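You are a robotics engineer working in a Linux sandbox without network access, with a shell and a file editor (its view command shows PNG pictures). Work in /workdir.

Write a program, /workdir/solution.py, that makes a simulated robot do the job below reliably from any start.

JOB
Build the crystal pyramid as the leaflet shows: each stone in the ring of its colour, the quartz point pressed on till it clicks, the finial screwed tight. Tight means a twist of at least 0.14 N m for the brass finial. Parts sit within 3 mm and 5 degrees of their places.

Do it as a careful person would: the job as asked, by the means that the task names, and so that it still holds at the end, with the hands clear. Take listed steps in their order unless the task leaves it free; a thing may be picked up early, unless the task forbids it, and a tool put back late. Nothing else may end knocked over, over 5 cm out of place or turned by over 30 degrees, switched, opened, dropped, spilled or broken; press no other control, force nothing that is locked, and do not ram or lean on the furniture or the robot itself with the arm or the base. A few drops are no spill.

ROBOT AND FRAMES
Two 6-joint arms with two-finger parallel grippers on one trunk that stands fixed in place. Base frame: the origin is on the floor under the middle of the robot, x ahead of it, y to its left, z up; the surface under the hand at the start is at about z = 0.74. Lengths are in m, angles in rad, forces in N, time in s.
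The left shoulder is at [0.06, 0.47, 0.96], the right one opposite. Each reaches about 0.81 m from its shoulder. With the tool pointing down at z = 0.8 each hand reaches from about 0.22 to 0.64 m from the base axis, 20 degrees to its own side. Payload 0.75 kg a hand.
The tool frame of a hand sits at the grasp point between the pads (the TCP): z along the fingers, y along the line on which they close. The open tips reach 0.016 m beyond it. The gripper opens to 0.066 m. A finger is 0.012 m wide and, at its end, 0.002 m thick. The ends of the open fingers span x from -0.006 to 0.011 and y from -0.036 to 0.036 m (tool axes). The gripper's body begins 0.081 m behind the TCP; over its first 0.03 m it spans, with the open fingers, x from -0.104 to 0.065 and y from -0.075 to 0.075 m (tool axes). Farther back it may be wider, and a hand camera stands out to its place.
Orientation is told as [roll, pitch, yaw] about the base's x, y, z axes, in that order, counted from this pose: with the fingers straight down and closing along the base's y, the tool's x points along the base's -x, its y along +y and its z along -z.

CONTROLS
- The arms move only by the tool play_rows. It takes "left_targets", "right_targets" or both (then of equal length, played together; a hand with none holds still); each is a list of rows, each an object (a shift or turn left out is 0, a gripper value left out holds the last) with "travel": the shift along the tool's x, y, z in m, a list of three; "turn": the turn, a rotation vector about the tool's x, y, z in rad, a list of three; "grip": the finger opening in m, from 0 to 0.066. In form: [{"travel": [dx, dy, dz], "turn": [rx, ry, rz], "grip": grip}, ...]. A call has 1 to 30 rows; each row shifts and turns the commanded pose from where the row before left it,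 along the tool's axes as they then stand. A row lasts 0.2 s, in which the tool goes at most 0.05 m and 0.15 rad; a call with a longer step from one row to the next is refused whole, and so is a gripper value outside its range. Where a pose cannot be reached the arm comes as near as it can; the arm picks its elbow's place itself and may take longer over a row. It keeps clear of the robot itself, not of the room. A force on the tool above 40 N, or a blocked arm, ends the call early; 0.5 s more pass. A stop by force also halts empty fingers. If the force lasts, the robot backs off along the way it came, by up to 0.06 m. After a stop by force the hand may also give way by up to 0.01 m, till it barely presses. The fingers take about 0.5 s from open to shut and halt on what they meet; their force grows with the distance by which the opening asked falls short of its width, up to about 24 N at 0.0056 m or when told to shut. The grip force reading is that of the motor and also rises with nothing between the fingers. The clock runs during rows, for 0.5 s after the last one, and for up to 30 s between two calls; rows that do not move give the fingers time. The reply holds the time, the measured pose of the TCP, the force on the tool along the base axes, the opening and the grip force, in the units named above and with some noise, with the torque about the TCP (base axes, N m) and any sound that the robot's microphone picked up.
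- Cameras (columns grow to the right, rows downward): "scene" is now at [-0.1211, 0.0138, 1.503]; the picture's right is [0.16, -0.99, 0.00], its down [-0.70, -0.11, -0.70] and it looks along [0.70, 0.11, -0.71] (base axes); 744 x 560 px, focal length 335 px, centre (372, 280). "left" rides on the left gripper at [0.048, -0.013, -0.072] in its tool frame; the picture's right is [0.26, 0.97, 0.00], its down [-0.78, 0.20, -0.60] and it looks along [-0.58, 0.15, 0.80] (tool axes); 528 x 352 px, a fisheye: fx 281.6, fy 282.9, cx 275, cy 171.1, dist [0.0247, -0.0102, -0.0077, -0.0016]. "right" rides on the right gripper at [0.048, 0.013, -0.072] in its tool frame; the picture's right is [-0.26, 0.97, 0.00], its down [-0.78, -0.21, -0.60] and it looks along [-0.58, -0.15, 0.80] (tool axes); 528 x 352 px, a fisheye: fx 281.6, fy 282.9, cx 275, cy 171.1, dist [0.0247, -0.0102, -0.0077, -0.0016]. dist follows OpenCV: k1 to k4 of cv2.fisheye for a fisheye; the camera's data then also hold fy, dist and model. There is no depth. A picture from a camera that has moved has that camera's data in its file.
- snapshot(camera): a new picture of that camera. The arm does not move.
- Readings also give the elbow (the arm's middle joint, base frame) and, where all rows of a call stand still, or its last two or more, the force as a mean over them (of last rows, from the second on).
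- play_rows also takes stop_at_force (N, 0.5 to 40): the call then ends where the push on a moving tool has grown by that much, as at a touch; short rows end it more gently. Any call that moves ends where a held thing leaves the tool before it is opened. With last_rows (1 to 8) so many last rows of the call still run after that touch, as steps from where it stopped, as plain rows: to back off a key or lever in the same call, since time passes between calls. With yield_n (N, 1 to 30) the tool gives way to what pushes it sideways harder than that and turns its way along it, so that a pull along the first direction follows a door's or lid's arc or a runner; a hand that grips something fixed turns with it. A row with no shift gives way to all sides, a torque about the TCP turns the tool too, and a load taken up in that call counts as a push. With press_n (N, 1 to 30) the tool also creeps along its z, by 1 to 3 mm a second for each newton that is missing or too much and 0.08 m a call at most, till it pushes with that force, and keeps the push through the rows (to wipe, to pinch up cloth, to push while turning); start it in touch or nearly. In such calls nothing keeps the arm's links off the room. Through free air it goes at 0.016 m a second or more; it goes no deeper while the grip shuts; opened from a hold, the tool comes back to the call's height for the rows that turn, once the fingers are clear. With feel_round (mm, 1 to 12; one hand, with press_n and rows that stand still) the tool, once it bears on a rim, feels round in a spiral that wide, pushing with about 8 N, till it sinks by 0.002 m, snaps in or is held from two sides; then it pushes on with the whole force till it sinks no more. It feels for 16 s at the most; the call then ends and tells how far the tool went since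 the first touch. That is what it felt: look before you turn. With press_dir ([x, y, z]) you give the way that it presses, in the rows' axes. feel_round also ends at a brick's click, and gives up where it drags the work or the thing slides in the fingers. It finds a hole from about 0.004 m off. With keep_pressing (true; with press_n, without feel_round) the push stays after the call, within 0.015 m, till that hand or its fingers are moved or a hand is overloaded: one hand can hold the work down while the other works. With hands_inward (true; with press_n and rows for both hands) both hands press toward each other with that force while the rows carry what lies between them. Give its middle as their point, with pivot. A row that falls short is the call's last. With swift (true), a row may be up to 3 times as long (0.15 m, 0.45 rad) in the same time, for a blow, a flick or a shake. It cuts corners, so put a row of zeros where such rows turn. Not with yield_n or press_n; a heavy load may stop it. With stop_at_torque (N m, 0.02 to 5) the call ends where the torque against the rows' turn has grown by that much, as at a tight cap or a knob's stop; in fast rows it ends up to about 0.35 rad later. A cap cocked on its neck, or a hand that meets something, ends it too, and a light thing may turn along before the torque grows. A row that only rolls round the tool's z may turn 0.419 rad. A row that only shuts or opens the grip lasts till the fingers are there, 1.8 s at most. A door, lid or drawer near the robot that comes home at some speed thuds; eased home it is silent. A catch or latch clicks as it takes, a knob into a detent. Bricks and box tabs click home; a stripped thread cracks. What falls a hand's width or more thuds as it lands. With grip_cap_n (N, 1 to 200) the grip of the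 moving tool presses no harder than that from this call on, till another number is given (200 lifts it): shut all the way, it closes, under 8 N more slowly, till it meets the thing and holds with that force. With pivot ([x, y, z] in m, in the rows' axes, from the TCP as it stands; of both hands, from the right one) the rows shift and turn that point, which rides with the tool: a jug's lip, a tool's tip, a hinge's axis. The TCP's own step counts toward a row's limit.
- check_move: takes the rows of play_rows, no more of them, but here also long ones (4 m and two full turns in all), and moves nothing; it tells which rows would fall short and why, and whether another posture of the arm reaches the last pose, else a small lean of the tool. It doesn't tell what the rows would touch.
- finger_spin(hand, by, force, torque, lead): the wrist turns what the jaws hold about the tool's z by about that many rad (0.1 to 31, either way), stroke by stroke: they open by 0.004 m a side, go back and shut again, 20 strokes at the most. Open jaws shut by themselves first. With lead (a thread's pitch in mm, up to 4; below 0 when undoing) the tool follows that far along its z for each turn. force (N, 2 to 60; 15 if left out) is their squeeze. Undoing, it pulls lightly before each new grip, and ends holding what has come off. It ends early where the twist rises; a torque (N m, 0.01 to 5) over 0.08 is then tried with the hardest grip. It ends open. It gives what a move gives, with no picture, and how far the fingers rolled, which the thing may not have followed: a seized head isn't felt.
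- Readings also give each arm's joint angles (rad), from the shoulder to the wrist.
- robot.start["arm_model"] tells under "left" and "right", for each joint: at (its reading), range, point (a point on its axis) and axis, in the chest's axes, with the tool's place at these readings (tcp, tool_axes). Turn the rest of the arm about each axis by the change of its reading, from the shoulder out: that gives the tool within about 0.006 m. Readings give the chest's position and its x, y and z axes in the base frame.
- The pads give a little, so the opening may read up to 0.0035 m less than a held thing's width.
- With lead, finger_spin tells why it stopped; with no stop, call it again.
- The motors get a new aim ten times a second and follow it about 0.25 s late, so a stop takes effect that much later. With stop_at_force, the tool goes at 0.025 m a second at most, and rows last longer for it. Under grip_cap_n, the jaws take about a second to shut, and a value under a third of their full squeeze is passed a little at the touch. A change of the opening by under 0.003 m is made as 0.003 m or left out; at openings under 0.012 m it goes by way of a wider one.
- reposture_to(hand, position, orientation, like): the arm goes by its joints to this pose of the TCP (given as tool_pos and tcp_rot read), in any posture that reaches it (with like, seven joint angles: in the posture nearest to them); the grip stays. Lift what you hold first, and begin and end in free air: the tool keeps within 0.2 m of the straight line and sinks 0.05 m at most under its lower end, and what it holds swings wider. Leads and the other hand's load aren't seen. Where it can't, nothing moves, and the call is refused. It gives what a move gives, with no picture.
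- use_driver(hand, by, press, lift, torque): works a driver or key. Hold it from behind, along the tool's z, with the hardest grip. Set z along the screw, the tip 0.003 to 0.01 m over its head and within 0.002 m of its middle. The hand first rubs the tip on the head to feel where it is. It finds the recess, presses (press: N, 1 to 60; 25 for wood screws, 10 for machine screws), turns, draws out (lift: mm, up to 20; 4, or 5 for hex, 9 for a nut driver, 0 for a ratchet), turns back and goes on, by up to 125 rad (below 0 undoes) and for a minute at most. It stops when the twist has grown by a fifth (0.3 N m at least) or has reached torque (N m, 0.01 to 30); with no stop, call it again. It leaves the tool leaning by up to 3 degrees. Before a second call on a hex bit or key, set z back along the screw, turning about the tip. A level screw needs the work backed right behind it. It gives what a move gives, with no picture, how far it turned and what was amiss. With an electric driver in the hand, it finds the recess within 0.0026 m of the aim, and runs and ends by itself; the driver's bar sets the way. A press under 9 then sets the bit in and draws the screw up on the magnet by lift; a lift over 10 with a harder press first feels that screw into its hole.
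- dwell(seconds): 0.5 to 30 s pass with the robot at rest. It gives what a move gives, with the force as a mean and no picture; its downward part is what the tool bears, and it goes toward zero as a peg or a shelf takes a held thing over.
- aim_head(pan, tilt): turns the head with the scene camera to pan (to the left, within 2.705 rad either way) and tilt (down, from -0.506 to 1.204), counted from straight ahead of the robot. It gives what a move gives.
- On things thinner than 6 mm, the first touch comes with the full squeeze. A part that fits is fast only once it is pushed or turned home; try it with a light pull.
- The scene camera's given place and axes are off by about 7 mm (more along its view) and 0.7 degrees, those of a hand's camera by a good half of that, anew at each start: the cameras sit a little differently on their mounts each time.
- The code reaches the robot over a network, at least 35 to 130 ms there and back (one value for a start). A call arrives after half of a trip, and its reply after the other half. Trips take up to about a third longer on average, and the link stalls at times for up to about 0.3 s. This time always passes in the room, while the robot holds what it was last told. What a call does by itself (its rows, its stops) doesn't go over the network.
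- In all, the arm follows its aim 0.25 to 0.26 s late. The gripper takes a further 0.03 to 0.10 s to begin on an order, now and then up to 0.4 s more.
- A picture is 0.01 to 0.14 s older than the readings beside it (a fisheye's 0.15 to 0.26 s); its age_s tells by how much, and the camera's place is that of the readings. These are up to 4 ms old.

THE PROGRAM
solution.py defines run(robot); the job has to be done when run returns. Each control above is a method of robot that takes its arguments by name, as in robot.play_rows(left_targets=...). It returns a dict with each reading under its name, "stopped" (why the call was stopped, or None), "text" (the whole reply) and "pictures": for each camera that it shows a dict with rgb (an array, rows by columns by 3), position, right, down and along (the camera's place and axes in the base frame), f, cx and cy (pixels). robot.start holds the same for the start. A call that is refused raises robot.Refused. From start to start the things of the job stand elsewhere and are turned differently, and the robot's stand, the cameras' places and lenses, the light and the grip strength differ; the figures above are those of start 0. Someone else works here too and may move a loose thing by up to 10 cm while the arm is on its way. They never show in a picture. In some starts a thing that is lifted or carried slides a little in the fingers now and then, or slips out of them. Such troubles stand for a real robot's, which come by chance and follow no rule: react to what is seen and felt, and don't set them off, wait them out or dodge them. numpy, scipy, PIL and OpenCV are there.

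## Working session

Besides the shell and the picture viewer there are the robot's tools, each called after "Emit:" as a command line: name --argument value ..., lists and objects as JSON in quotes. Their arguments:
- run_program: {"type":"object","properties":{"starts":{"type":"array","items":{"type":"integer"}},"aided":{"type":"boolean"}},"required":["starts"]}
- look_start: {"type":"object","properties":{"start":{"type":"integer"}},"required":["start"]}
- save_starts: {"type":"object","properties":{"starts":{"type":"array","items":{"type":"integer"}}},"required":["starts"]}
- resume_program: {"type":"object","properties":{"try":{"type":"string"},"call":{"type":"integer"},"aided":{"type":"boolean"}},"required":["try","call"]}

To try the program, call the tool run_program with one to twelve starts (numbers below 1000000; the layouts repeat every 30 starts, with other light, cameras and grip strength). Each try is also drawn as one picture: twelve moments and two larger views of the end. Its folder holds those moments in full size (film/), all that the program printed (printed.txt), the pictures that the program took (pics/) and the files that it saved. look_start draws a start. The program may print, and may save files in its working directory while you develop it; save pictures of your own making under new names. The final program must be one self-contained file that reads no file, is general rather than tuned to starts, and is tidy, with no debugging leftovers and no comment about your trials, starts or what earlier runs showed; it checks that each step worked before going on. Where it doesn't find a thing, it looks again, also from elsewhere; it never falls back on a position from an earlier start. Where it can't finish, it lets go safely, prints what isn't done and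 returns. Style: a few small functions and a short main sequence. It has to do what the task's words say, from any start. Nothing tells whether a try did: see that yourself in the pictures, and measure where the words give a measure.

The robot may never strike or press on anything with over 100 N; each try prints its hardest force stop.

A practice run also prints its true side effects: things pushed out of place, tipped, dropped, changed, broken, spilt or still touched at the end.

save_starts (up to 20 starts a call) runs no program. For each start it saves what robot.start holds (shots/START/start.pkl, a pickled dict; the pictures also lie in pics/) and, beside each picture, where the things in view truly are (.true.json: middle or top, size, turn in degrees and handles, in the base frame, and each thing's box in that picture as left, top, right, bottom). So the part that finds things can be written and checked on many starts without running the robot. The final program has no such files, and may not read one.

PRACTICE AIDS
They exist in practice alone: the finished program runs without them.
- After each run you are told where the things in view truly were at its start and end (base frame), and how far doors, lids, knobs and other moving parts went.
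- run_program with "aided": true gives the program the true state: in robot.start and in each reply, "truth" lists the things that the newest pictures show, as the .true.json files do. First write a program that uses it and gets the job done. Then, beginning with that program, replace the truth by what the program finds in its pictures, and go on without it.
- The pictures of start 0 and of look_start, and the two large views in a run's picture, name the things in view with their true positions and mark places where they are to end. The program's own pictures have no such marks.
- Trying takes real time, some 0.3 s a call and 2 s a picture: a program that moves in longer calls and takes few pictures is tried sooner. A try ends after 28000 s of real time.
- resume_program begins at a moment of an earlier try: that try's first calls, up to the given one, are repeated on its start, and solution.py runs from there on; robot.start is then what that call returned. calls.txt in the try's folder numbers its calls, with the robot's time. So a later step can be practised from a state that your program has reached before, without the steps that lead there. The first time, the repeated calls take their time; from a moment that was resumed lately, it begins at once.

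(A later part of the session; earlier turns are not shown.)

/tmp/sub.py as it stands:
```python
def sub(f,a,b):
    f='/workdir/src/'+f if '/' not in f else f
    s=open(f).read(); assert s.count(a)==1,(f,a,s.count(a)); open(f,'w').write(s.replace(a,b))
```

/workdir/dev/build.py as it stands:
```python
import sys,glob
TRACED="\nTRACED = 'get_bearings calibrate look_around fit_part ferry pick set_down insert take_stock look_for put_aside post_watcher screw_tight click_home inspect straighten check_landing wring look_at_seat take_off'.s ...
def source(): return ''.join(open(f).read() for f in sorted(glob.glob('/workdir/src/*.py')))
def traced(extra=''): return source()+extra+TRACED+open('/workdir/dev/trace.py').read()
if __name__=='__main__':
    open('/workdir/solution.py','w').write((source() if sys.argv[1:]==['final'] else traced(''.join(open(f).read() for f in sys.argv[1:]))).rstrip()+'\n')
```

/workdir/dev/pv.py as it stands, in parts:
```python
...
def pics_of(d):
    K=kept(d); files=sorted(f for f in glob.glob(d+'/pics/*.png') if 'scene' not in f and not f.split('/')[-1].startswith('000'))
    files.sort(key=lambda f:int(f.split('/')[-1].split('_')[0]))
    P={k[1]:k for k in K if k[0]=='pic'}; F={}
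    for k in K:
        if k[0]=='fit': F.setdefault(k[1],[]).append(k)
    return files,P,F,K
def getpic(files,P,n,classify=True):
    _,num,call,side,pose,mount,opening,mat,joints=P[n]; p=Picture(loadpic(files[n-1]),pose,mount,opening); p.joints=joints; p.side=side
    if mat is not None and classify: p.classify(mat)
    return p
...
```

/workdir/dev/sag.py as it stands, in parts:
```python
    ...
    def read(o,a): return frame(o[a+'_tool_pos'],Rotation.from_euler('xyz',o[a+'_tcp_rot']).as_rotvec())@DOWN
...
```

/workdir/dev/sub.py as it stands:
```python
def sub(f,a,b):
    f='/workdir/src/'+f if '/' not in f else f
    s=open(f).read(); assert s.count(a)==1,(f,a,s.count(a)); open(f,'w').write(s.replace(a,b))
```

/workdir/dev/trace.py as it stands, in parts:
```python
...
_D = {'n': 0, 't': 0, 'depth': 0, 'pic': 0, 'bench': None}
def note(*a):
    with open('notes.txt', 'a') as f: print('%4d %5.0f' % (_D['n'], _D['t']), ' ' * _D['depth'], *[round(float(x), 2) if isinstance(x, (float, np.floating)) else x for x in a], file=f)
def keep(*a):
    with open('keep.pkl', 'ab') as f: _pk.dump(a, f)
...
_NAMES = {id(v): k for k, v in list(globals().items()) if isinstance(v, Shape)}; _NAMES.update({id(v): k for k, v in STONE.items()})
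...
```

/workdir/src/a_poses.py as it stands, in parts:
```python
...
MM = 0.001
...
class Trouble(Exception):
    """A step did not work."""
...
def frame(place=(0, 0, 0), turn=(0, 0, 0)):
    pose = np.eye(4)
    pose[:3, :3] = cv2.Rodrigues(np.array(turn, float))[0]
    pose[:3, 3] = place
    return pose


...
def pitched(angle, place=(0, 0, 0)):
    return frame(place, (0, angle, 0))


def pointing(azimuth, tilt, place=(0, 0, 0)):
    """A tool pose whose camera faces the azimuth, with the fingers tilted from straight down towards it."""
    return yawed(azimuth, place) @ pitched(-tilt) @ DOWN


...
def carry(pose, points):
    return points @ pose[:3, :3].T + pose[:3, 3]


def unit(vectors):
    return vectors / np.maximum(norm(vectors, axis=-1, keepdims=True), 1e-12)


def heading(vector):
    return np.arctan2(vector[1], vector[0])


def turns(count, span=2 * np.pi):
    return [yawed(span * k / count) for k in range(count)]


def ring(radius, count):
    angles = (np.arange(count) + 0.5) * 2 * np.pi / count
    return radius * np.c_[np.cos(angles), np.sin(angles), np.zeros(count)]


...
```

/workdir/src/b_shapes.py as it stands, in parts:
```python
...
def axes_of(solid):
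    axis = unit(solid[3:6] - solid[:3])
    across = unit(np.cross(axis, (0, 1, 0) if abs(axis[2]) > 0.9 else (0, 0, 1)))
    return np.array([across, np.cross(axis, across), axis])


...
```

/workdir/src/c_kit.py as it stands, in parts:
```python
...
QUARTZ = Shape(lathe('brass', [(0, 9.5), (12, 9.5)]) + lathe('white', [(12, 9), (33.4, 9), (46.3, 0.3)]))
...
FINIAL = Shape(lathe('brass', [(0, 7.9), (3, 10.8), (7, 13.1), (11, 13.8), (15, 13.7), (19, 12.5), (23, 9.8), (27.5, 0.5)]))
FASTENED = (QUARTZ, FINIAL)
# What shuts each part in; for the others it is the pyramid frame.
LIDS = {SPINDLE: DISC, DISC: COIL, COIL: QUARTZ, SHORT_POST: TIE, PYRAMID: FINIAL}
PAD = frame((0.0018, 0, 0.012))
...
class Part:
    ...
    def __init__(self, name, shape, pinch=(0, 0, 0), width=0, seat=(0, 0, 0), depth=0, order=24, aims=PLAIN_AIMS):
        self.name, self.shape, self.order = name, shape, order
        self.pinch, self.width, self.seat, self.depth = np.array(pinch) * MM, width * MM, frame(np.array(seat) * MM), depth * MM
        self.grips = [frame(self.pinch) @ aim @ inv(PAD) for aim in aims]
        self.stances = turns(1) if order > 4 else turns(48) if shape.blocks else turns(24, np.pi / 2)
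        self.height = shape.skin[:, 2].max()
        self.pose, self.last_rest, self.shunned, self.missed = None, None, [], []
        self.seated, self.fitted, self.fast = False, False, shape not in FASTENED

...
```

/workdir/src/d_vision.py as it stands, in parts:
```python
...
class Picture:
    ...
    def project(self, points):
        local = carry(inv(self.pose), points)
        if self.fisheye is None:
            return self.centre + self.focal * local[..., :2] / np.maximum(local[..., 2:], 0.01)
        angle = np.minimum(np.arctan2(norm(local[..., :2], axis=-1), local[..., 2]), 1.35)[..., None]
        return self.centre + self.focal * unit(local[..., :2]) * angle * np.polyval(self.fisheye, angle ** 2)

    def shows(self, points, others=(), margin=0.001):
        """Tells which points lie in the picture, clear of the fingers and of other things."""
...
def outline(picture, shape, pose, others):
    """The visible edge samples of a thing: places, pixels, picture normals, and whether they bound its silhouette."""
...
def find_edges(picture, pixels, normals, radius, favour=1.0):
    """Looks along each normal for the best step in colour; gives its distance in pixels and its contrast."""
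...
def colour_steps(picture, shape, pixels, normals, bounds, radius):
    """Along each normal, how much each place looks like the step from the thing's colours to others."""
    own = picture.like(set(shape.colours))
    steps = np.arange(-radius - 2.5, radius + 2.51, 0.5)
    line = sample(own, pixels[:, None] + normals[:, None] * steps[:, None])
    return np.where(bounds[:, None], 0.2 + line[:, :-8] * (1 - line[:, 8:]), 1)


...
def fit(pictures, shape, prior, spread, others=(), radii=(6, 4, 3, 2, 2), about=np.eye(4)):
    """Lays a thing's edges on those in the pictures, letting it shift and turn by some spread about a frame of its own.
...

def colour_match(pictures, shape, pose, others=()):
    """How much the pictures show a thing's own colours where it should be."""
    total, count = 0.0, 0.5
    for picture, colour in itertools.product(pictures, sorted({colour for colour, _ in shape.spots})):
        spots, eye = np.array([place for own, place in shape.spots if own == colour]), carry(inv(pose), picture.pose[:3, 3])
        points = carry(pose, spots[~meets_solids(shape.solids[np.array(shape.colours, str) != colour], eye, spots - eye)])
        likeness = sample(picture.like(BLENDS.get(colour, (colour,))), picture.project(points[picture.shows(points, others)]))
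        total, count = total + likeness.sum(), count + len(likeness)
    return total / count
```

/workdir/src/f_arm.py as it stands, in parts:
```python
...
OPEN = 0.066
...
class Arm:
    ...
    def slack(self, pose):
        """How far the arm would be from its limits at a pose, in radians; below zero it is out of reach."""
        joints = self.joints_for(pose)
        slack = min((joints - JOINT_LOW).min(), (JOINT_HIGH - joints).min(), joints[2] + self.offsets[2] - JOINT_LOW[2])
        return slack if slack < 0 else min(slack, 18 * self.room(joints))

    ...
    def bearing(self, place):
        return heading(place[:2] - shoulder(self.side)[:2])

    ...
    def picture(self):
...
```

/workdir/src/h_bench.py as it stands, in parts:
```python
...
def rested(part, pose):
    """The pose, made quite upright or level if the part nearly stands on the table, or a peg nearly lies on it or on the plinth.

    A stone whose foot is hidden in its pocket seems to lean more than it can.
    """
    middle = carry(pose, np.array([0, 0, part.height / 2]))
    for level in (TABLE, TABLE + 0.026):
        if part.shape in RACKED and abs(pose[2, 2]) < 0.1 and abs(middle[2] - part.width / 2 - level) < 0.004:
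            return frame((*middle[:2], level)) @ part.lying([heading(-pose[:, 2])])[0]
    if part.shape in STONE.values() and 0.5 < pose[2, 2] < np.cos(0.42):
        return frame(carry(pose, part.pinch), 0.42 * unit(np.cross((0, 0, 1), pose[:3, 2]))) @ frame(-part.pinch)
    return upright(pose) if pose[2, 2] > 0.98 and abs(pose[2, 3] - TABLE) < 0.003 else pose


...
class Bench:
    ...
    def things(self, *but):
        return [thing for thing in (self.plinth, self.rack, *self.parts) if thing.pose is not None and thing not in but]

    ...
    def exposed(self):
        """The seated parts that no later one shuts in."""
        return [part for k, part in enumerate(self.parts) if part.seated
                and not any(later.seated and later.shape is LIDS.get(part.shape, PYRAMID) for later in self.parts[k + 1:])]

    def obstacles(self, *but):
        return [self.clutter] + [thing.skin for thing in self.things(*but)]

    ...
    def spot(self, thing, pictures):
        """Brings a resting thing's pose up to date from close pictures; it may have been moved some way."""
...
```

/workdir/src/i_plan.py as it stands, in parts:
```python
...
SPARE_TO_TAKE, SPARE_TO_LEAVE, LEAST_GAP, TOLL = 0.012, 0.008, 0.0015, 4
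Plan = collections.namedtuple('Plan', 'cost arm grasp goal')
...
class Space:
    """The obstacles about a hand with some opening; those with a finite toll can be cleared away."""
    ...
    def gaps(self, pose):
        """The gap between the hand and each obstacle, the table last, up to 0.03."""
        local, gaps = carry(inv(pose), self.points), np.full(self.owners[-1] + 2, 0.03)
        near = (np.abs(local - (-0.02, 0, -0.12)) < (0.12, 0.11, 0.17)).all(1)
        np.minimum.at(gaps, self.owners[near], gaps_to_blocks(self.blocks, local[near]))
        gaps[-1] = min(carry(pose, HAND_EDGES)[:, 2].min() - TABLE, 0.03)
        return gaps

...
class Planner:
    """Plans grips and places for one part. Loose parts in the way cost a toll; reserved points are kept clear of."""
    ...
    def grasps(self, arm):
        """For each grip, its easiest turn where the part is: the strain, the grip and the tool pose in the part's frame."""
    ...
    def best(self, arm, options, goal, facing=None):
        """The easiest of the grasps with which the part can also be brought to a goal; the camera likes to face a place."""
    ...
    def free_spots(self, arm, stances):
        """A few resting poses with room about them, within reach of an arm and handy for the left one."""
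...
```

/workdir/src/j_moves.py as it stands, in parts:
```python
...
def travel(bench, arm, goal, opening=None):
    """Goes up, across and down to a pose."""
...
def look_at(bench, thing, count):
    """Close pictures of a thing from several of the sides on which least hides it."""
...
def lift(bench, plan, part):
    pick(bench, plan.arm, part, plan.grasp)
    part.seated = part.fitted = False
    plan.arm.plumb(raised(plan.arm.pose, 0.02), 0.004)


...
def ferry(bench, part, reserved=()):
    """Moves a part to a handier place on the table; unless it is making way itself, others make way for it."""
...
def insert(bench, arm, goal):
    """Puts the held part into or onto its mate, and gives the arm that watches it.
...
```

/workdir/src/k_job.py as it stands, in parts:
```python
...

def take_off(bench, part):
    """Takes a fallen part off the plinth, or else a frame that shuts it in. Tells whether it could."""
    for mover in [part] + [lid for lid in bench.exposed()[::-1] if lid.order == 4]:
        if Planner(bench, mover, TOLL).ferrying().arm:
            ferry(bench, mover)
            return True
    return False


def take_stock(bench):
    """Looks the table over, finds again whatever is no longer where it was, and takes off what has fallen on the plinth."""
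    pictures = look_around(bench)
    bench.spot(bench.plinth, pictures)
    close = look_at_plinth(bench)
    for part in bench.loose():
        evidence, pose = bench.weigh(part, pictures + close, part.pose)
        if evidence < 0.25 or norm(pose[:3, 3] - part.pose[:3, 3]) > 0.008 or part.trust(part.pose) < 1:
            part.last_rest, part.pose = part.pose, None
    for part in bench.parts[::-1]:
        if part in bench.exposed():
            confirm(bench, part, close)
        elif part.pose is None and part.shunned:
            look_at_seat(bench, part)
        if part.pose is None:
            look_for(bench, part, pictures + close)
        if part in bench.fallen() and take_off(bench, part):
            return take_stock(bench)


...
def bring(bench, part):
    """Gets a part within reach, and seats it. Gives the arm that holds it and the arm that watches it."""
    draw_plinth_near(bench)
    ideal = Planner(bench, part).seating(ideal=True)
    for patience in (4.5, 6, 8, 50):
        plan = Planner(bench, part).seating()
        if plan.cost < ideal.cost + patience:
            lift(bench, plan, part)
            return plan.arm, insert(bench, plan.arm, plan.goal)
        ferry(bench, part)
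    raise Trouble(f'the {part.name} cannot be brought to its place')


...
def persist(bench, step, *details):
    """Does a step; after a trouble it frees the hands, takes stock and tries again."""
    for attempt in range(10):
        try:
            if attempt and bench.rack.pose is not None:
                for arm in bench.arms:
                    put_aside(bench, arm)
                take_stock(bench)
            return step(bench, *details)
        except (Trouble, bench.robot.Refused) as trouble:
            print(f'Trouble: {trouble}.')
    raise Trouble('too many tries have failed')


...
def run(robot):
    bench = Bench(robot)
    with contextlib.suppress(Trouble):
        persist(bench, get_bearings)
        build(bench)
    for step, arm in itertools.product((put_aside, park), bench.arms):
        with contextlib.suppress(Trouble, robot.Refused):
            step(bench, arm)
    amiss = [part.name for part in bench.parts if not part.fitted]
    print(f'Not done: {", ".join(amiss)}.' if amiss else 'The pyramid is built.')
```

View /tmp/v.png

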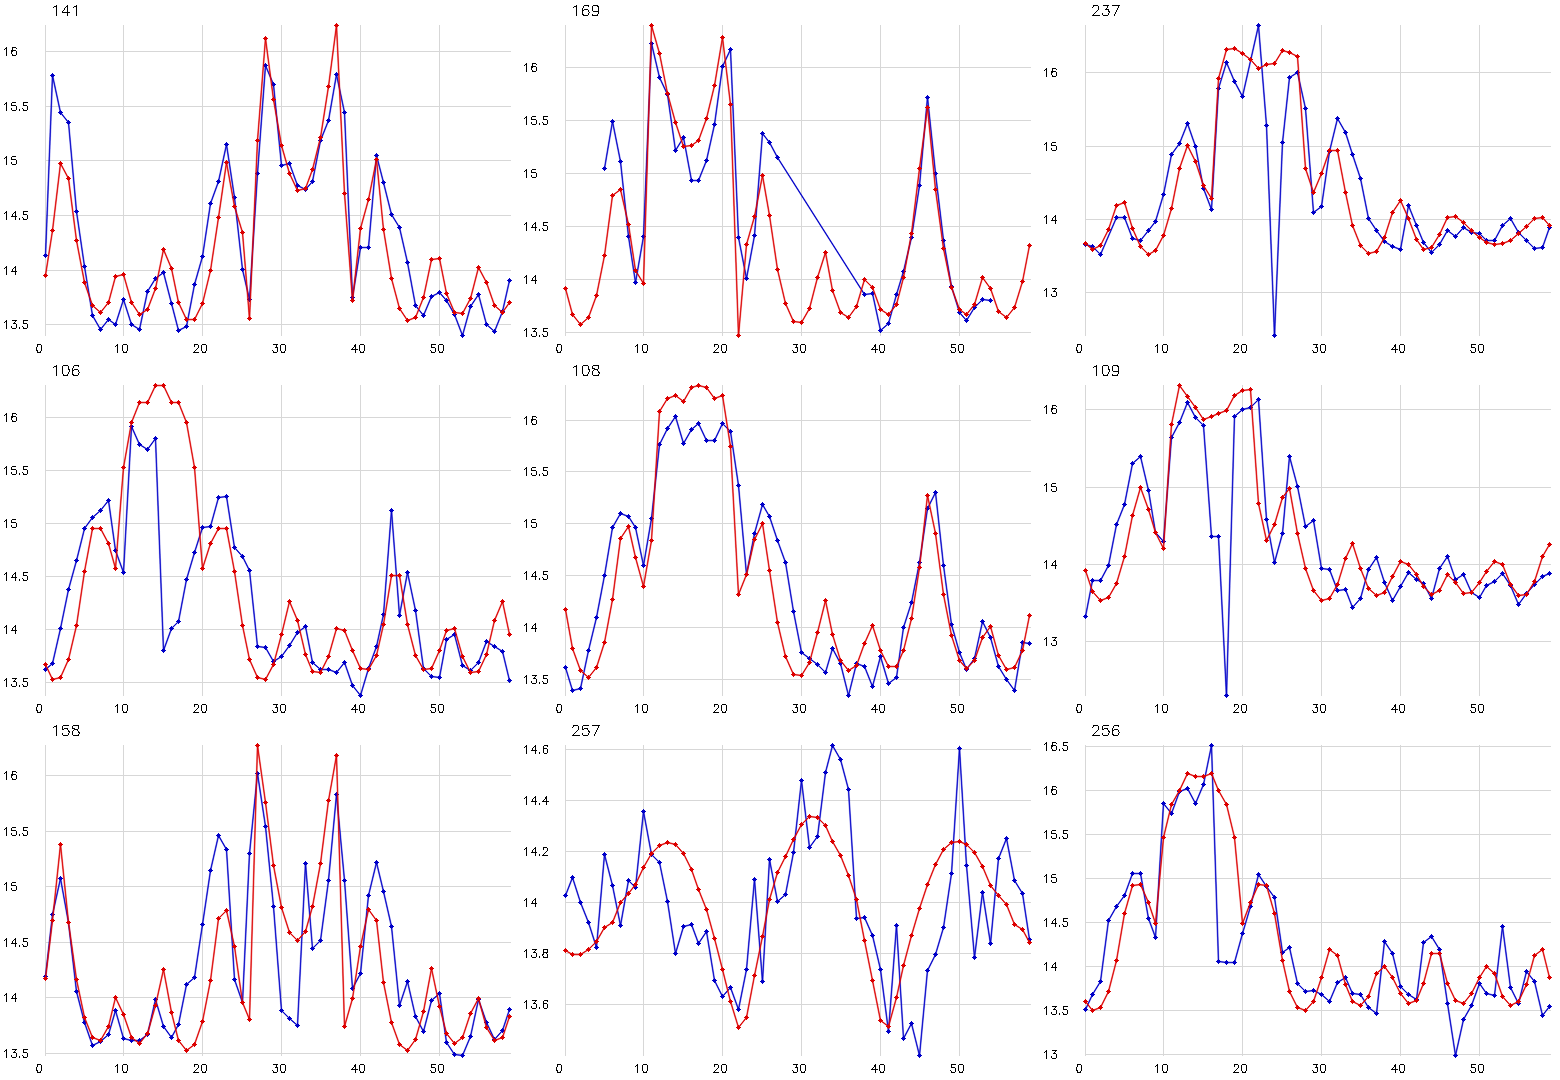

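```bash
cd /workdir && mkdir -p old/src7 && cp src/*.py old/src7/ && cat > /tmp/e.py <<'EOF'
import sys; sys.path.insert(0,'/workdir/dev')
from sub import sub
sub('c_kit.py', """FASTENED = (QUARTZ, FINIAL)
""", """# The finial's middle, and its exact profile from there, with the collar and the point that tell which way up it is.
FINIAL_MIDDLE = np.array([0, 0, 0.013])
FINIAL_PROFILE = np.array([(-13.7, 0), (-13.7, 8), (-9.9, 8), (-9.8, 10), (-7.7, 13), (2.8, 13.9), (9.8, 10.2), (16.2, 0)]) * MM
FASTENED = (QUARTZ, FINIAL)
""")
sub('c_kit.py', "self.seated, self.fitted, self.fast = False, False, shape not in FASTENED", "self.seated, self.fitted, self.fast, self.tumbled = False, False, shape not in FASTENED, False")
sub('d_vision.py', """def colour_match(""", '''def finial_misfits(picture, middle, axes, others):
    """For each of some directions of the finial's axis, how badly it explains the bulges of its outline."""
    eye, around, slants = picture.pose[:3, 3], ring(1, 60), np.radians(range(-50, 51, 2))[:, None]
    view = axes_of(np.r_[eye, middle])
    rim = middle + 0.0145 * around @ view
    pixels, spokes = picture.project(rim), picture.project(rim) - picture.project(middle)
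    scales = norm(spokes, axis=1) / 0.0145
    radius = int(0.005 * scales.mean())
    favour = colour_steps(picture, FINIAL, pixels, unit(spokes), np.ones(len(rim), bool), radius) ** 2
    misses, contrasts = find_edges(picture, pixels, unit(spokes), radius, favour)
    profile = np.concatenate(np.linspace(FINIAL_PROFILE[:-1], FINIAL_PROFILE[1:], 40, axis=1))
    rays = (around @ view)[:, None] * np.cos(slants) + view[2] * np.sin(slants)
    reach = np.interp(rays @ axes.T, unit(profile)[:, 0], norm(profile, axis=1))
    bulges = (reach * np.cos(slants) / (1 + reach * np.sin(slants) / norm(middle - eye))).max(1)
    seen = (contrasts > 0.06) & picture.shows(rim, others, 0.002)
    errors, shifts = ((0.0145 + misses / scales)[:, None] - bulges)[seen] / 0.0008, (around + (0, 0, 1))[seen]
    for _ in range(8):
        errors -= shifts @ np.linalg.pinv(shifts) @ errors.clip(-1, 1)
    return np.log1p(errors ** 2).sum(0)


def colour_match(''')
sub('h_bench.py', """    A stone whose foot is hidden in its pocket seems to lean more than it can.
    \"\"\"
    middle = carry(pose, np.array([0, 0, part.height / 2]))
""", """    A stone whose foot is hidden in its pocket seems to lean more than it can; the finial can be gripped as if it stood.
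    \"\"\"
    middle = carry(pose, np.array([0, 0, part.height / 2]))
    pose = frame(carry(pose, FINIAL_MIDDLE) - FINIAL_MIDDLE) if part.shape is FINIAL else pose
""")
sub('k_job.py', """def take_off(bench, part):""", '''def see_which_way_up(bench, part):
    """The finial is nearly a ball, so it takes close pictures from several sides to tell whether it stands or how it lies."""
    pictures = look_at(bench, part, 4)
    if pictures:
        bench.spot(part, pictures)
        middle = carry(part.pose, FINIAL_MIDDLE)
        ways = np.array(turns(1) + [turn @ pitched(lean) for lean in np.radians(range(76, 160, 9)) for turn in turns(40)])
        way = ways[sum(finial_misfits(picture, middle, ways[:, :3, 2], bench.things(part)) for picture in pictures).argmin()]
        part.pose, part.tumbled = frame(middle) @ way @ frame(-FINIAL_MIDDLE), way[2, 2] < 1


def take_off(bench, part):''')
sub('k_job.py', """    for part in bench.parts[::-1]:
        if part in bench.exposed():""", """    for part in bench.parts[::-1]:
        part.tumbled |= part.shape is FINIAL and (part.pose is None or bool(part.shunned))
        if part in bench.exposed():""")
sub('k_job.py', """    for patience in (4.5, 6, 8, 50):
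""", """    for patience in (4.5, 6, 8, 50):
        if part.tumbled:
            see_which_way_up(bench, part)
""")
EOF
python3 /tmp/e.py
cat > dev/x_fin.py <<'EOF'


def build(bench):
    part = bench.parts[-1]; rng = np.random.default_rng(int(1e6 * abs(part.pose[0, 3])) % 9973)
    def drop(bench):
        pl = Planner(bench, part, TOLL); best = None
        for arm in bench.arms:
            for cost, grip, grasp in pl.grasps(arm):
                tilt = np.degrees(np.arcsin(-grasp[2, 0]))
                if abs(abs(tilt) - 30) < 3 and cost < 4 and (best is None or cost < best[0]): best = (cost, arm, grasp, tilt)
        if best is None: ferry(bench, part); return drop(bench)
        _, arm, grasp, tilt = best
        lift(bench, Plan(0, arm, grasp, None), part)
        spots = Planner(bench, part).free_spots(arm, turns(1)); spot = spots[rng.integers(min(3, len(spots)))][1]
        for _ in range(200):
            tool = frame(spot[:3, 3] + (0, 0, rng.uniform(0.05, 0.12))) @ pointing(arm.bearing(spot[:3, 3]) + rng.uniform(-1.2, 1.2), np.radians(rng.choice([-1, 1]) * rng.uniform(20, 50))) @ inv(PAD)
            lean = np.degrees(np.arccos((tool @ arm.hold)[2, 2]))
            if arm.slack(tool) > 0.1 and lean > 45 and Space(arm, bench.obstacles(part), OPEN).gaps(tool).min() > 0.02: break
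        travel(bench, arm, tool); note('DROP lean', lean); arm.load = None; arm.grip(OPEN); part.pose = None
    def right(bench):
        if part.pose is None: raise Trouble('lost')
        for k in range(4):
            see_which_way_up(bench, part); note('WAY', np.degrees(np.arccos(part.pose[2, 2])), np.degrees(heading(part.pose[:, 2])), 'pic', _D['pic']); keep('way', _D['pic'], part.pose, [(_NAMES.get(id(o.shape)), o.pose) for o in bench.things(part)])
            if not part.tumbled: return
            ferry(bench, part)
        raise Trouble('still lying')
    for n in range(2):
        persist(bench, drop); persist(bench, right)
EOF
python3 dev/build.py dev/x_fin.py && cat > /tmp/t.py <<'EOF'
import sys; sys.path.insert(0,'/workdir/dev')
from pv import *
files,P,F,K=pics_of('/workdir/runs/021_start166'); files=files[len(files)-len(P):]
ways = np.array(turns(1) + [turn @ pitched(lean) for lean in np.radians(range(76, 160, 9)) for turn in turns(40)])
for ns in ((156,157),(156,157,158),(255,256),(255,256,257),(108,109),(237,),(141,)):
    ps=[getpic(files,P,n) for n in ns]; best=max([f for n in ns for f in F.get(n,[]) if f[2]=='FINIAL'],key=lambda f:f[5])
    T=fit(ps,FINIAL,best[4],[0.003]*3+[0.01]*3,(),(8,6,4,3))[0]; c=carry(T,FINIAL_MIDDLE); t=time.time()
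    s=sum(finial_misfits(p,c,ways[:,:3,2],()) for p in ps); o=np.argsort(s); far=[k for k in o if ways[k][:3,2]@ways[o[0]][:3,2]<0.85]
    show=lambda k:'%.1f:(%d,%d)'%(s[k],np.degrees(np.arccos(ways[k][2,2])),np.degrees(heading(ways[k][:,2])))
    print(ns,'%.2fs'%(time.time()-t),'upright %.1f'%s[0],*map(show,o[:3]),'|',*map(show,far[:4]))
EOF
python3 /tmp/t.py
```

```text
(156, 157) 0.09s upright 41.5 16.5:(94,-18) 18.8:(85,-18) 20.0:(103,-18) | 23.5:(76,153) 24.9:(121,-36) 25.1:(76,162) 25.9:(76,171)
(156, 157, 158) 0.17s upright 60.5 29.5:(94,-18) 32.9:(85,-18) 37.5:(103,-18) | 47.7:(148,-126) 48.5:(121,-36) 49.2:(139,-63) 49.2:(76,180)
(255, 256) 0.09s upright 10.6 10.6:(0,0) 12.8:(76,-54) 15.3:(94,-54) | 12.8:(76,-54) 15.3:(94,-54) 15.4:(103,-54) 15.6:(157,-63)
(255, 256, 257) 0.14s upright 13.9 13.9:(0,0) 27.8:(130,-54) 28.0:(157,-108) | 27.8:(130,-54) 28.0:(157,-108) 28.0:(157,-99) 28.1:(157,-117)
(108, 109) 0.09s upright 40.3 18.5:(94,81) 19.2:(85,81) 21.8:(103,81) | 28.0:(139,81) 28.9:(130,81) 29.8:(148,90) 31.2:(148,-108)
(237,) 0.04s upright 19.2 10.3:(103,144) 10.3:(85,135) 11.7:(94,135) | 12.6:(157,-153) 12.7:(148,-81) 12.7:(157,-126) 12.7:(139,162)
(141,) 0.05s upright 25.2 5.3:(94,-18) 10.5:(103,-18) 10.5:(85,-18) | 15.2:(130,180) 16.4:(121,-36) 16.5:(130,-36) 16.9:(130,-171)
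```

```bash
cd /workdir && cat > /tmp/e.py <<'EOF'
import sys; sys.path.insert(0,'/workdir/dev')
from sub import sub
sub('k_job.py', "        except (Trouble, bench.robot.Refused) as trouble:", "        except Exception as trouble:")
sub('k_job.py', '"""Does a step; after a trouble it frees the hands, takes stock and tries again."""', '"""Does a step; after any trouble it frees the hands, takes stock and tries again."""')
sub('k_job.py', "with contextlib.suppress(Trouble, robot.Refused):", "with contextlib.suppress(Exception):")
EOF
python3 /tmp/e.py; python3 dev/build.py dev/x_fin.py; python3 -c "import ast;ast.parse(open('solution.py').read())"
```

```text
(no output)
```

Emit:
run_program --starts '[300,301,302,303,304,305,306,307]'

```text
start 300: the program ran to its end; ended at 1032 s after 414 calls; force stops 0; side effects: none; picture: runs/022_start300/film.png
truly, at the start (base frame, m): walnut plinth middle [0.395, 0.044, 0.753], turned -90.0 degrees; tall copper post middle [0.482, 0.365, 0.803], turned -90.0 degrees; tall copper post middle [0.482, 0.325, 0.803], turned -90.0 degrees; tall copper post middle [0.482, 0.285, 0.803], turned -90.0 degrees; tall copper post middle [0.482, 0.245, 0.803], turned -90.0 degrees; short copper post middle [0.438, 0.345, 0.778], turned -90.0 degrees; short copper post middle [0.438, 0.305, 0.778], turned -90.0 degrees; short copper post middle [0.438, 0.265, 0.778], turned -90.0 degrees; short copper post middle [0.438, 0.225, 0.778], turned -90.0 degrees; brass spindle middle [0.482, 0.205, 0.776], turned -90.0 degrees; black spiral disc middle [0.246, 0.113, 0.745], turned 10.0 degrees; copper coil middle [0.522, 0.162, 0.752], turned 11.0 degrees; purple stone middle [0.698, 0.287, 0.755],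 turned 57.0 degrees; green stone middle [0.519, 0.069, 0.755], turned 62.0 degrees; blue stone middle [0.213, 0.204, 0.755], turned -116.0 degrees; pink stone middle [0.255, 0.377, 0.755], turned 172.0 degrees
truly, at the end (base frame, m): walnut plinth middle [0.395, 0.044, 0.753], turned -90.0 degrees; tall copper post middle [0.482, 0.365, 0.803], turned -90.0 degrees; tall copper post middle [0.482, 0.325, 0.803], turned -90.0 degrees; tall copper post middle [0.482, 0.285, 0.803], turned -90.0 degrees; tall copper post middle [0.482, 0.245, 0.803], turned -90.0 degrees; short copper post middle [0.438, 0.345, 0.778], turned -90.0 degrees; short copper post middle [0.438, 0.305, 0.778], turned -90.0 degrees; short copper post middle [0.438, 0.265, 0.778], turned -90.0 degrees; short copper post middle [0.438, 0.225, 0.778], turned -90.0 degrees; brass spindle middle [0.482, 0.205, 0.776], turned -90.0 degrees; black spiral disc middle [0.246, 0.113, 0.745], turned 10.0 degrees; copper coil middle [0.522, 0.162, 0.752], turned 11.0 degrees; purple stone middle [0.698, 0.287, 0.755], turned 57.0 degrees; green stone middle [0.519, 0.069, 0.755], turned 62.0 degrees; blue stone middle [0.213, 0.204, 0.755], turned -116.0 degrees; pink stone middle [0.255, 0.377, 0.755], turned 172.0 degrees
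Trouble: lost.
Trouble: the finial cannot be reached.
Trouble: the finial cannot be reached.
Trouble: the finial cannot be reached.
Trouble: the finial cannot be reached.
Trouble: the finial cannot be reached.
Trouble: the finial cannot be reached.
Trouble: the finial cannot be reached.
Trouble: the finial cannot be reached.
Trouble: the finial cannot be reached.
Not done: spindle, disc, coil, quartz point, tall post, tall post, tall post, tall post, blue stone, pink stone, purple stone, green stone, short post, short post, short post, short post, tie frame, pyramid frame, finial.

start 301: the program ran to its end; ended at 757 s after 342 calls; force stops 0; side effects: none; picture: runs/022_start301/film.png
truly, at the start (base frame, m): walnut plinth middle [0.474, -0.032, 0.753], turned -89.0 degrees; tall copper post middle [0.582, 0.315, 0.803], turned -90.0 degrees; tall copper post middle [0.582, 0.275, 0.803], turned -90.0 degrees; tall copper post middle [0.582, 0.235, 0.803], turned -90.0 degrees; tall copper post middle [0.582, 0.195, 0.803], turned -90.0 degrees; short copper post middle [0.538, 0.295, 0.778], turned -90.0 degrees; short copper post middle [0.538, 0.255, 0.778], turned -90.0 degrees; short copper post middle [0.538, 0.215, 0.778], turned -90.0 degrees; short copper post middle [0.538, 0.175, 0.778], turned -90.0 degrees; brass spindle middle [0.582, 0.155, 0.776], turned -90.0 degrees; black spiral disc middle [0.603, -0.246, 0.745], turned -92.0 degrees; copper coil middle [0.619, 0.073, 0.752], turned 79.0 degrees; purple stone middle [0.306, 0.049, 0.755], turned -135.0 degrees; green stone middle [0.61, -0.184, 0.755], turned 7.0 degrees; blue stone middle [0.38, 0.099, 0.755], turned -74.0 degrees; pink stone middle [0.477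, 0.266, 0.755], turned 166.0 degrees
truly, at the end (base frame, m): walnut plinth middle [0.474, -0.032, 0.753], turned -89.0 degrees; tall copper post middle [0.582, 0.315, 0.803], turned -90.0 degrees; tall copper post middle [0.582, 0.275, 0.803], turned -90.0 degrees; tall copper post middle [0.582, 0.235, 0.803], turned -90.0 degrees; tall copper post middle [0.582, 0.195, 0.803], turned -90.0 degrees; short copper post middle [0.538, 0.295, 0.778], turned -90.0 degrees; short copper post middle [0.538, 0.255, 0.778], turned -90.0 degrees; short copper post middle [0.538, 0.215, 0.778], turned -90.0 degrees; short copper post middle [0.538, 0.175, 0.778], turned -90.0 degrees; brass spindle middle [0.582, 0.155, 0.776], turned -90.0 degrees; black spiral disc middle [0.603, -0.246, 0.745], turned -92.0 degrees; copper coil middle [0.619, 0.073, 0.752], turned 79.0 degrees; purple stone middle [0.306, 0.049, 0.755], turned -135.0 degrees; green stone middle [0.61, -0.184, 0.755], turned 7.0 degrees; blue stone middle [0.38, 0.099, 0.755], turned -74.0 degrees; pink stone middle [0.477, 0.266, 0.755], turned 166.0 degrees
Trouble: lost.
Trouble: lost.
Not done: spindle, disc, coil, quartz point, tall post, tall post, tall post, tall post, blue stone, pink stone, purple stone, green stone, short post, short post, short post, short post, tie frame, pyramid frame, finial.

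start 302: the program ran to its end; ended at 1548 s after 555 calls; force stops 0; side effects: py finial on the floor; picture: runs/022_start302/film.png
truly, at the start (base frame, m): walnut plinth middle [0.492, 0.095, 0.753], turned -92.0 degrees; tall copper post middle [0.632, 0.415, 0.803], turned -90.0 degrees; tall copper post middle [0.632, 0.375, 0.803], turned -90.0 degrees; tall copper post middle [0.632, 0.335, 0.803], turned -90.0 degrees; tall copper post middle [0.632, 0.295, 0.803], turned -90.0 degrees; short copper post middle [0.588, 0.395, 0.778], turned -90.0 degrees; short copper post middle [0.588, 0.355, 0.778], turned -90.0 degrees; short copper post middle [0.588, 0.315, 0.778], turned -90.0 degrees; short copper post middle [0.588, 0.275, 0.778], turned -90.0 degrees; brass spindle middle [0.632, 0.255, 0.776], turned -90.0 degrees; black spiral disc middle [0.718, 0.259, 0.745], turned 171.0 degrees; copper coil middle [0.333, -0.098, 0.752], turned 55.0 degrees; purple stone middle [0.463, 0.326, 0.755], turned -139.0 degrees; green stone middle [0.663, 0.167, 0.755], turned -63.0 degrees; blue stone middle [0.522, 0.284, 0.755], turned -138.0 degrees; pink stone middle [0.466, 0.241, 0.755], turned 60.0 degrees
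truly, at the end (base frame, m): walnut plinth middle [0.492, 0.095, 0.753], turned -92.0 degrees; tall copper post middle [0.632, 0.415, 0.803], turned -90.0 degrees; tall copper post middle [0.632, 0.375, 0.803], turned -90.0 degrees; tall copper post middle [0.632, 0.335, 0.803], turned -90.0 degrees; tall copper post middle [0.632, 0.295, 0.803], turned -90.0 degrees; short copper post middle [0.588, 0.395, 0.778], turned -90.0 degrees; short copper post middle [0.588, 0.355, 0.778], turned -90.0 degrees; short copper post middle [0.588, 0.315, 0.778], turned -90.0 degrees; short copper post middle [0.588, 0.275, 0.778], turned -90.0 degrees; brass spindle middle [0.632, 0.255, 0.776], turned -90.0 degrees; black spiral disc middle [0.718, 0.259, 0.745], turned 171.0 degrees; copper coil middle [0.333, -0.098, 0.752], turned 55.0 degrees; purple stone middle [0.463, 0.326, 0.755], turned -139.0 degrees; green stone middle [0.663, 0.167, 0.755], turned -63.0 degrees; blue stone middle [0.522, 0.284, 0.755], turned -138.0 degrees; pink stone middle [0.466, 0.241, 0.755], turned 60.0 degrees
Trouble: lost.
Trouble: lost.
Trouble: lost.
Trouble: lost.
Trouble: lost.
Trouble: lost.
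Trouble: lost.
Trouble: lost.
Trouble: lost.
Trouble: lost.
Not done: spindle, disc, coil, quartz point, tall post, tall post, tall post, tall post, blue stone, pink stone, purple stone, green stone, short post, short post, short post, short post, tie frame, pyramid frame, finial.

start 303: the program ran to its end; ended at 880 s after 379 calls; force stops 0; side effects: none; picture: runs/022_start303/film.png
truly, at the start (base frame, m): walnut plinth middle [0.516, -0.015, 0.753], turned -95.0 degrees; tall copper post middle [0.582, 0.315, 0.803], turned -90.0 degrees; tall copper post middle [0.582, 0.275, 0.803], turned -90.0 degrees; tall copper post middle [0.582, 0.235, 0.803], turned -90.0 degrees; tall copper post middle [0.582, 0.195, 0.803], turned -90.0 degrees; short copper post middle [0.538, 0.295, 0.778], turned -90.0 degrees; short copper post middle [0.538, 0.255, 0.778], turned -90.0 degrees; short copper post middle [0.538, 0.215, 0.778], turned -90.0 degrees; short copper post middle [0.538, 0.175, 0.778], turned -90.0 degrees; brass spindle middle [0.582, 0.155, 0.776], turned -90.0 degrees; black spiral disc middle [0.355, 0.018, 0.745], turned 152.0 degrees; copper coil middle [0.424, -0.264, 0.752], turned 3.0 degrees; purple stone middle [0.433, 0.126, 0.755], turned 1.0 degrees; green stone middle [0.429, 0.362, 0.755], turned -67.0 degrees; blue stone middle [0.283, 0.163, 0.755], turned 75.0 degrees; pink stone middle [0.341, -0.122, 0.755], turned -131.0 degrees
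truly, at the end (base frame, m): walnut plinth middle [0.516, -0.015, 0.753], turned -95.0 degrees; tall copper post middle [0.582, 0.315, 0.803], turned -90.0 degrees; tall copper post middle [0.582, 0.275, 0.803], turned -90.0 degrees; tall copper post middle [0.582, 0.235, 0.803], turned -90.0 degrees; tall copper post middle [0.582, 0.195, 0.803], turned -90.0 degrees; short copper post middle [0.538, 0.295, 0.778], turned -90.0 degrees; short copper post middle [0.538, 0.255, 0.778], turned -90.0 degrees; short copper post middle [0.538, 0.215, 0.778], turned -90.0 degrees; short copper post middle [0.538, 0.175, 0.778], turned -90.0 degrees; brass spindle middle [0.582, 0.155, 0.776], turned -90.0 degrees; black spiral disc middle [0.364, -0.005, 0.745], turned 168.0 degrees; copper coil middle [0.424, -0.264, 0.752], turned 3.0 degrees; purple stone middle [0.433, 0.126, 0.755], turned 1.0 degrees; green stone middle [0.429, 0.362, 0.755], turned -67.0 degrees; blue stone middle [0.283, 0.163, 0.755], turned 75.0 degrees; pink stone middle [0.341, -0.122, 0.755], turned -131.0 degrees
Trouble: lost.
Trouble: lost.
Trouble: the finial has slipped out of the fingers.
Not done: spindle, disc, coil, quartz point, tall post, tall post, tall post, tall post, blue stone, pink stone, purple stone, green stone, short post, short post, short post, short post, tie frame, pyramid frame, finial.

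start 304: the program ran to its end; ended at 686 s after 316 calls; force stops 0; side effects: none; picture: runs/022_start304/film.png
truly, at the start (base frame, m): walnut plinth middle [0.5, -0.02, 0.753], turned -90.0 degrees; tall copper post middle [0.582, 0.315, 0.803], turned -90.0 degrees; tall copper post middle [0.582, 0.275, 0.803], turned -90.0 degrees; tall copper post middle [0.582, 0.235, 0.803], turned -90.0 degrees; tall copper post middle [0.582, 0.195, 0.803], turned -90.0 degrees; short copper post middle [0.538, 0.295, 0.778], turned -90.0 degrees; short copper post middle [0.538, 0.255, 0.778], turned -90.0 degrees; short copper post middle [0.538, 0.215, 0.778], turned -90.0 degrees; short copper post middle [0.538, 0.175, 0.778], turned -90.0 degrees; brass spindle middle [0.582, 0.155, 0.776], turned -90.0 degrees; black spiral disc middle [0.401, -0.172, 0.745], turned 85.0 degrees; copper coil middle [0.335, 0.119, 0.752], turned -7.0 degrees; purple stone middle [0.289, 0.123, 0.755], turned -107.0 degrees; green stone middle [0.481, 0.259, 0.755], turned 141.0 degrees; blue stone middle [0.362, 0.056, 0.755], turned -141.0 degrees; pink stone middle [0.585, 0.098, 0.755], turned 176.0 degrees
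truly, at the end (base frame, m): walnut plinth middle [0.5, -0.02, 0.753], turned -90.0 degrees; tall copper post middle [0.582, 0.315, 0.803], turned -90.0 degrees; tall copper post middle [0.582, 0.275, 0.803], turned -90.0 degrees; tall copper post middle [0.582, 0.235, 0.803], turned -90.0 degrees; tall copper post middle [0.582, 0.195, 0.803], turned -90.0 degrees; short copper post middle [0.538, 0.295, 0.778], turned -90.0 degrees; short copper post middle [0.538, 0.255, 0.778], turned -90.0 degrees; short copper post middle [0.538, 0.215, 0.778], turned -90.0 degrees; short copper post middle [0.538, 0.175, 0.778], turned -90.0 degrees; brass spindle middle [0.582, 0.155, 0.776], turned -90.0 degrees; black spiral disc middle [0.401, -0.172, 0.745], turned 85.0 degrees; copper coil middle [0.307, 0.069, 0.752], turned -67.0 degrees; purple stone middle [0.461, 0.196, 0.755], turned 74.0 degrees; green stone middle [0.481, 0.259, 0.755], turned 141.0 degrees; blue stone middle [0.362, 0.056, 0.755], turned -141.0 degrees; pink stone middle [0.585, 0.098, 0.755], turned 176.0 degrees
Trouble: lost.
Trouble: lost.
Not done: spindle, disc, coil, quartz point, tall post, tall post, tall post, tall post, blue stone, pink stone, purple stone, green stone, short post, short post, short post, short post, tie frame, pyramid frame, finial.

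start 305: the program ran to its end; ended at 902 s after 399 calls; force stops 0; side effects: none; picture: runs/022_start305/film.png
truly, at the start (base frame, m): walnut plinth middle [0.436, 0.034, 0.753], turned 168.0 degrees; tall copper post middle [0.532, 0.365, 0.803], turned -90.0 degrees; tall copper post middle [0.532, 0.325, 0.803], turned -90.0 degrees; tall copper post middle [0.532, 0.285, 0.803], turned -90.0 degrees; tall copper post middle [0.532, 0.245, 0.803], turned -90.0 degrees; short copper post middle [0.488, 0.345, 0.778], turned -90.0 degrees; short copper post middle [0.488, 0.305, 0.778], turned -90.0 degrees; short copper post middle [0.488, 0.265, 0.778], turned -90.0 degrees; short copper post middle [0.488, 0.225, 0.778], turned -90.0 degrees; brass spindle middle [0.532, 0.205, 0.776], turned -90.0 degrees; black spiral disc middle [0.391, 0.267, 0.745], turned 8.0 degrees; copper coil middle [0.279, 0.057, 0.752], turned 142.0 degrees; purple stone middle [0.461, 0.489, 0.755], turned -96.0 degrees; green stone middle [0.595, 0.106, 0.755], turned 129.0 degrees; blue stone middle [0.364, 0.432, 0.755], turned -30.0 degrees; pink stone middle [0.324, 0.2, 0.755], turned 172.0 degrees
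truly, at the end (base frame, m): walnut plinth middle [0.436, 0.034, 0.753], turned 168.0 degrees; tall copper post middle [0.532, 0.365, 0.803], turned -90.0 degrees; tall copper post middle [0.532, 0.325, 0.803], turned -90.0 degrees; tall copper post middle [0.532, 0.285, 0.803], turned -90.0 degrees; tall copper post middle [0.532, 0.245, 0.803], turned -90.0 degrees; short copper post middle [0.488, 0.345, 0.778], turned -90.0 degrees; short copper post middle [0.488, 0.305, 0.778], turned -90.0 degrees; short copper post middle [0.488, 0.265, 0.778], turned -90.0 degrees; short copper post middle [0.488, 0.225, 0.778], turned -90.0 degrees; brass spindle middle [0.532, 0.205, 0.776], turned -90.0 degrees; black spiral disc middle [0.391, 0.267, 0.745], turned 8.0 degrees; copper coil middle [0.279, 0.057, 0.752], turned 142.0 degrees; purple stone middle [0.461, 0.489, 0.755], turned -96.0 degrees; green stone middle [0.595, 0.106, 0.755], turned 129.0 degrees; blue stone middle [0.364, 0.432, 0.755], turned -30.0 degrees; pink stone middle [0.414, 0.19, 0.755], turned -23.0 degrees
Trouble: lost.
Trouble: lost.
Trouble: the finial is not in the fingers.
Not done: spindle, disc, coil, quartz point, tall post, tall post, tall post, tall post, blue stone, pink stone, purple stone, green stone, short post, short post, short post, short post, tie frame, pyramid frame, finial.

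start 306: the program ran to its end; ended at 602 s after 256 calls; force stops 0; side effects: none; picture: runs/022_start306/film.png
truly, at the start (base frame, m): walnut plinth middle [0.457, -0.006, 0.753], turned -84.0 degrees; tall copper post middle [0.532, 0.365, 0.803], turned -90.0 degrees; tall copper post middle [0.532, 0.325, 0.803], turned -90.0 degrees; tall copper post middle [0.532, 0.285, 0.803], turned -90.0 degrees; tall copper post middle [0.532, 0.245, 0.803], turned -90.0 degrees; short copper post middle [0.488, 0.345, 0.778], turned -90.0 degrees; short copper post middle [0.488, 0.305, 0.778], turned -90.0 degrees; short copper post middle [0.488, 0.265, 0.778], turned -90.0 degrees; short copper post middle [0.488, 0.225, 0.778], turned -90.0 degrees; brass spindle middle [0.532, 0.205, 0.776], turned -90.0 degrees; black spiral disc middle [0.298, 0.015, 0.745], turned -35.0 degrees; copper coil middle [0.598, -0.081, 0.752], turned -42.0 degrees; purple stone middle [0.685, 0.244, 0.755], turned -124.0 degrees; green stone middle [0.335, 0.27, 0.755], turned 17.0 degrees; blue stone middle [0.38, 0.216, 0.755], turned -54.0 degrees; pink stone middle [0.581, 0.299, 0.755], turned -104.0 degrees
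truly, at the end (base frame, m): walnut plinth middle [0.457, -0.006, 0.753], turned -84.0 degrees; tall copper post middle [0.532, 0.365, 0.803], turned -90.0 degrees; tall copper post middle [0.532, 0.325, 0.803], turned -90.0 degrees; tall copper post middle [0.532, 0.285, 0.803], turned -90.0 degrees; tall copper post middle [0.532, 0.245, 0.803], turned -90.0 degrees; short copper post middle [0.488, 0.345, 0.778], turned -90.0 degrees; short copper post middle [0.488, 0.305, 0.778], turned -90.0 degrees; short copper post middle [0.488, 0.265, 0.778], turned -90.0 degrees; short copper post middle [0.488, 0.225, 0.778], turned -90.0 degrees; brass spindle middle [0.532, 0.205, 0.776], turned -90.0 degrees; black spiral disc middle [0.298, 0.015, 0.745], turned -35.0 degrees; copper coil middle [0.598, -0.081, 0.752], turned -42.0 degrees; purple stone middle [0.685, 0.244, 0.755], turned -124.0 degrees; green stone middle [0.335, 0.27, 0.755], turned 17.0 degrees; blue stone middle [0.38, 0.216, 0.755], turned -54.0 degrees; pink stone middle [0.581, 0.299, 0.755], turned -104.0 degrees
Trouble: lost.
Trouble: lost.
Not done: spindle, disc, coil, quartz point, tall post, tall post, tall post, tall post, blue stone, pink stone, purple stone, green stone, short post, short post, short post, short post, tie frame, pyramid frame, finial.

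start 307: the program ran to its end; ended at 1059 s after 412 calls; force stops 0; side effects: none; picture: runs/022_start307/film.png
truly, at the start (base frame, m): walnut plinth middle [0.392, 0.057, 0.753], turned -92.0 degrees; tall copper post middle [0.482, 0.365, 0.803], turned -90.0 degrees; tall copper post middle [0.482, 0.325, 0.803], turned -90.0 degrees; tall copper post middle [0.482, 0.285, 0.803], turned -90.0 degrees; tall copper post middle [0.482, 0.245, 0.803], turned -90.0 degrees; short copper post middle [0.438, 0.345, 0.778], turned -90.0 degrees; short copper post middle [0.438, 0.305, 0.778], turned -90.0 degrees; short copper post middle [0.438, 0.265, 0.778], turned -90.0 degrees; short copper post middle [0.438, 0.225, 0.778], turned -90.0 degrees; brass spindle middle [0.482, 0.205, 0.776], turned -90.0 degrees; black spiral disc middle [0.215, 0.173, 0.745], turned 24.0 degrees; copper coil middle [0.396, 0.233, 0.752], turned -96.0 degrees; purple stone middle [0.552, 0.064, 0.755], turned 78.0 degrees; green stone middle [0.541, 0.244, 0.755], turned 164.0 degrees; blue stone middle [0.292, 0.266, 0.755], turned -77.0 degrees; pink stone middle [0.406, 0.464, 0.755], turned -128.0 degrees
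truly, at the end (base frame, m): walnut plinth middle [0.392, 0.057, 0.753], turned -92.0 degrees; tall copper post middle [0.482, 0.365, 0.803], turned -90.0 degrees; tall copper post middle [0.482, 0.325, 0.803], turned -90.0 degrees; tall copper post middle [0.482, 0.285, 0.803], turned -90.0 degrees; tall copper post middle [0.482, 0.245, 0.803], turned -90.0 degrees; short copper post middle [0.438, 0.345, 0.778], turned -90.0 degrees; short copper post middle [0.438, 0.305, 0.778], turned -90.0 degrees; short copper post middle [0.438, 0.265, 0.778], turned -90.0 degrees; short copper post middle [0.438, 0.225, 0.778], turned -90.0 degrees; brass spindle middle [0.482, 0.205, 0.776], turned -90.0 degrees; black spiral disc middle [0.215, 0.173, 0.745], turned 24.0 degrees; copper coil middle [0.396, 0.233, 0.752], turned -96.0 degrees; purple stone middle [0.552, 0.064, 0.755], turned 78.0 degrees; green stone middle [0.541, 0.244, 0.755], turned 164.0 degrees; blue stone middle [0.292, 0.266, 0.755], turned -77.0 degrees; pink stone middle [0.406, 0.464, 0.755], turned -128.0 degrees
Trouble: lost.
Trouble: the finial cannot be reached.
Trouble: the finial cannot be reached.
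Trouble: the finial cannot be reached.
Trouble: the finial cannot be reached.
Trouble: the finial cannot be reached.
Trouble: the finial cannot be reached.
Trouble: the finial cannot be reached.
Trouble: the finial cannot be reached.
Trouble: the finial cannot be reached.
Not done: spindle, disc, coil, quartz point, tall post, tall post, tall post, tall post, blue stone, pink stone, purple stone, green stone, short post, short post, short post, short post, tie frame, pyramid frame, finial.
```

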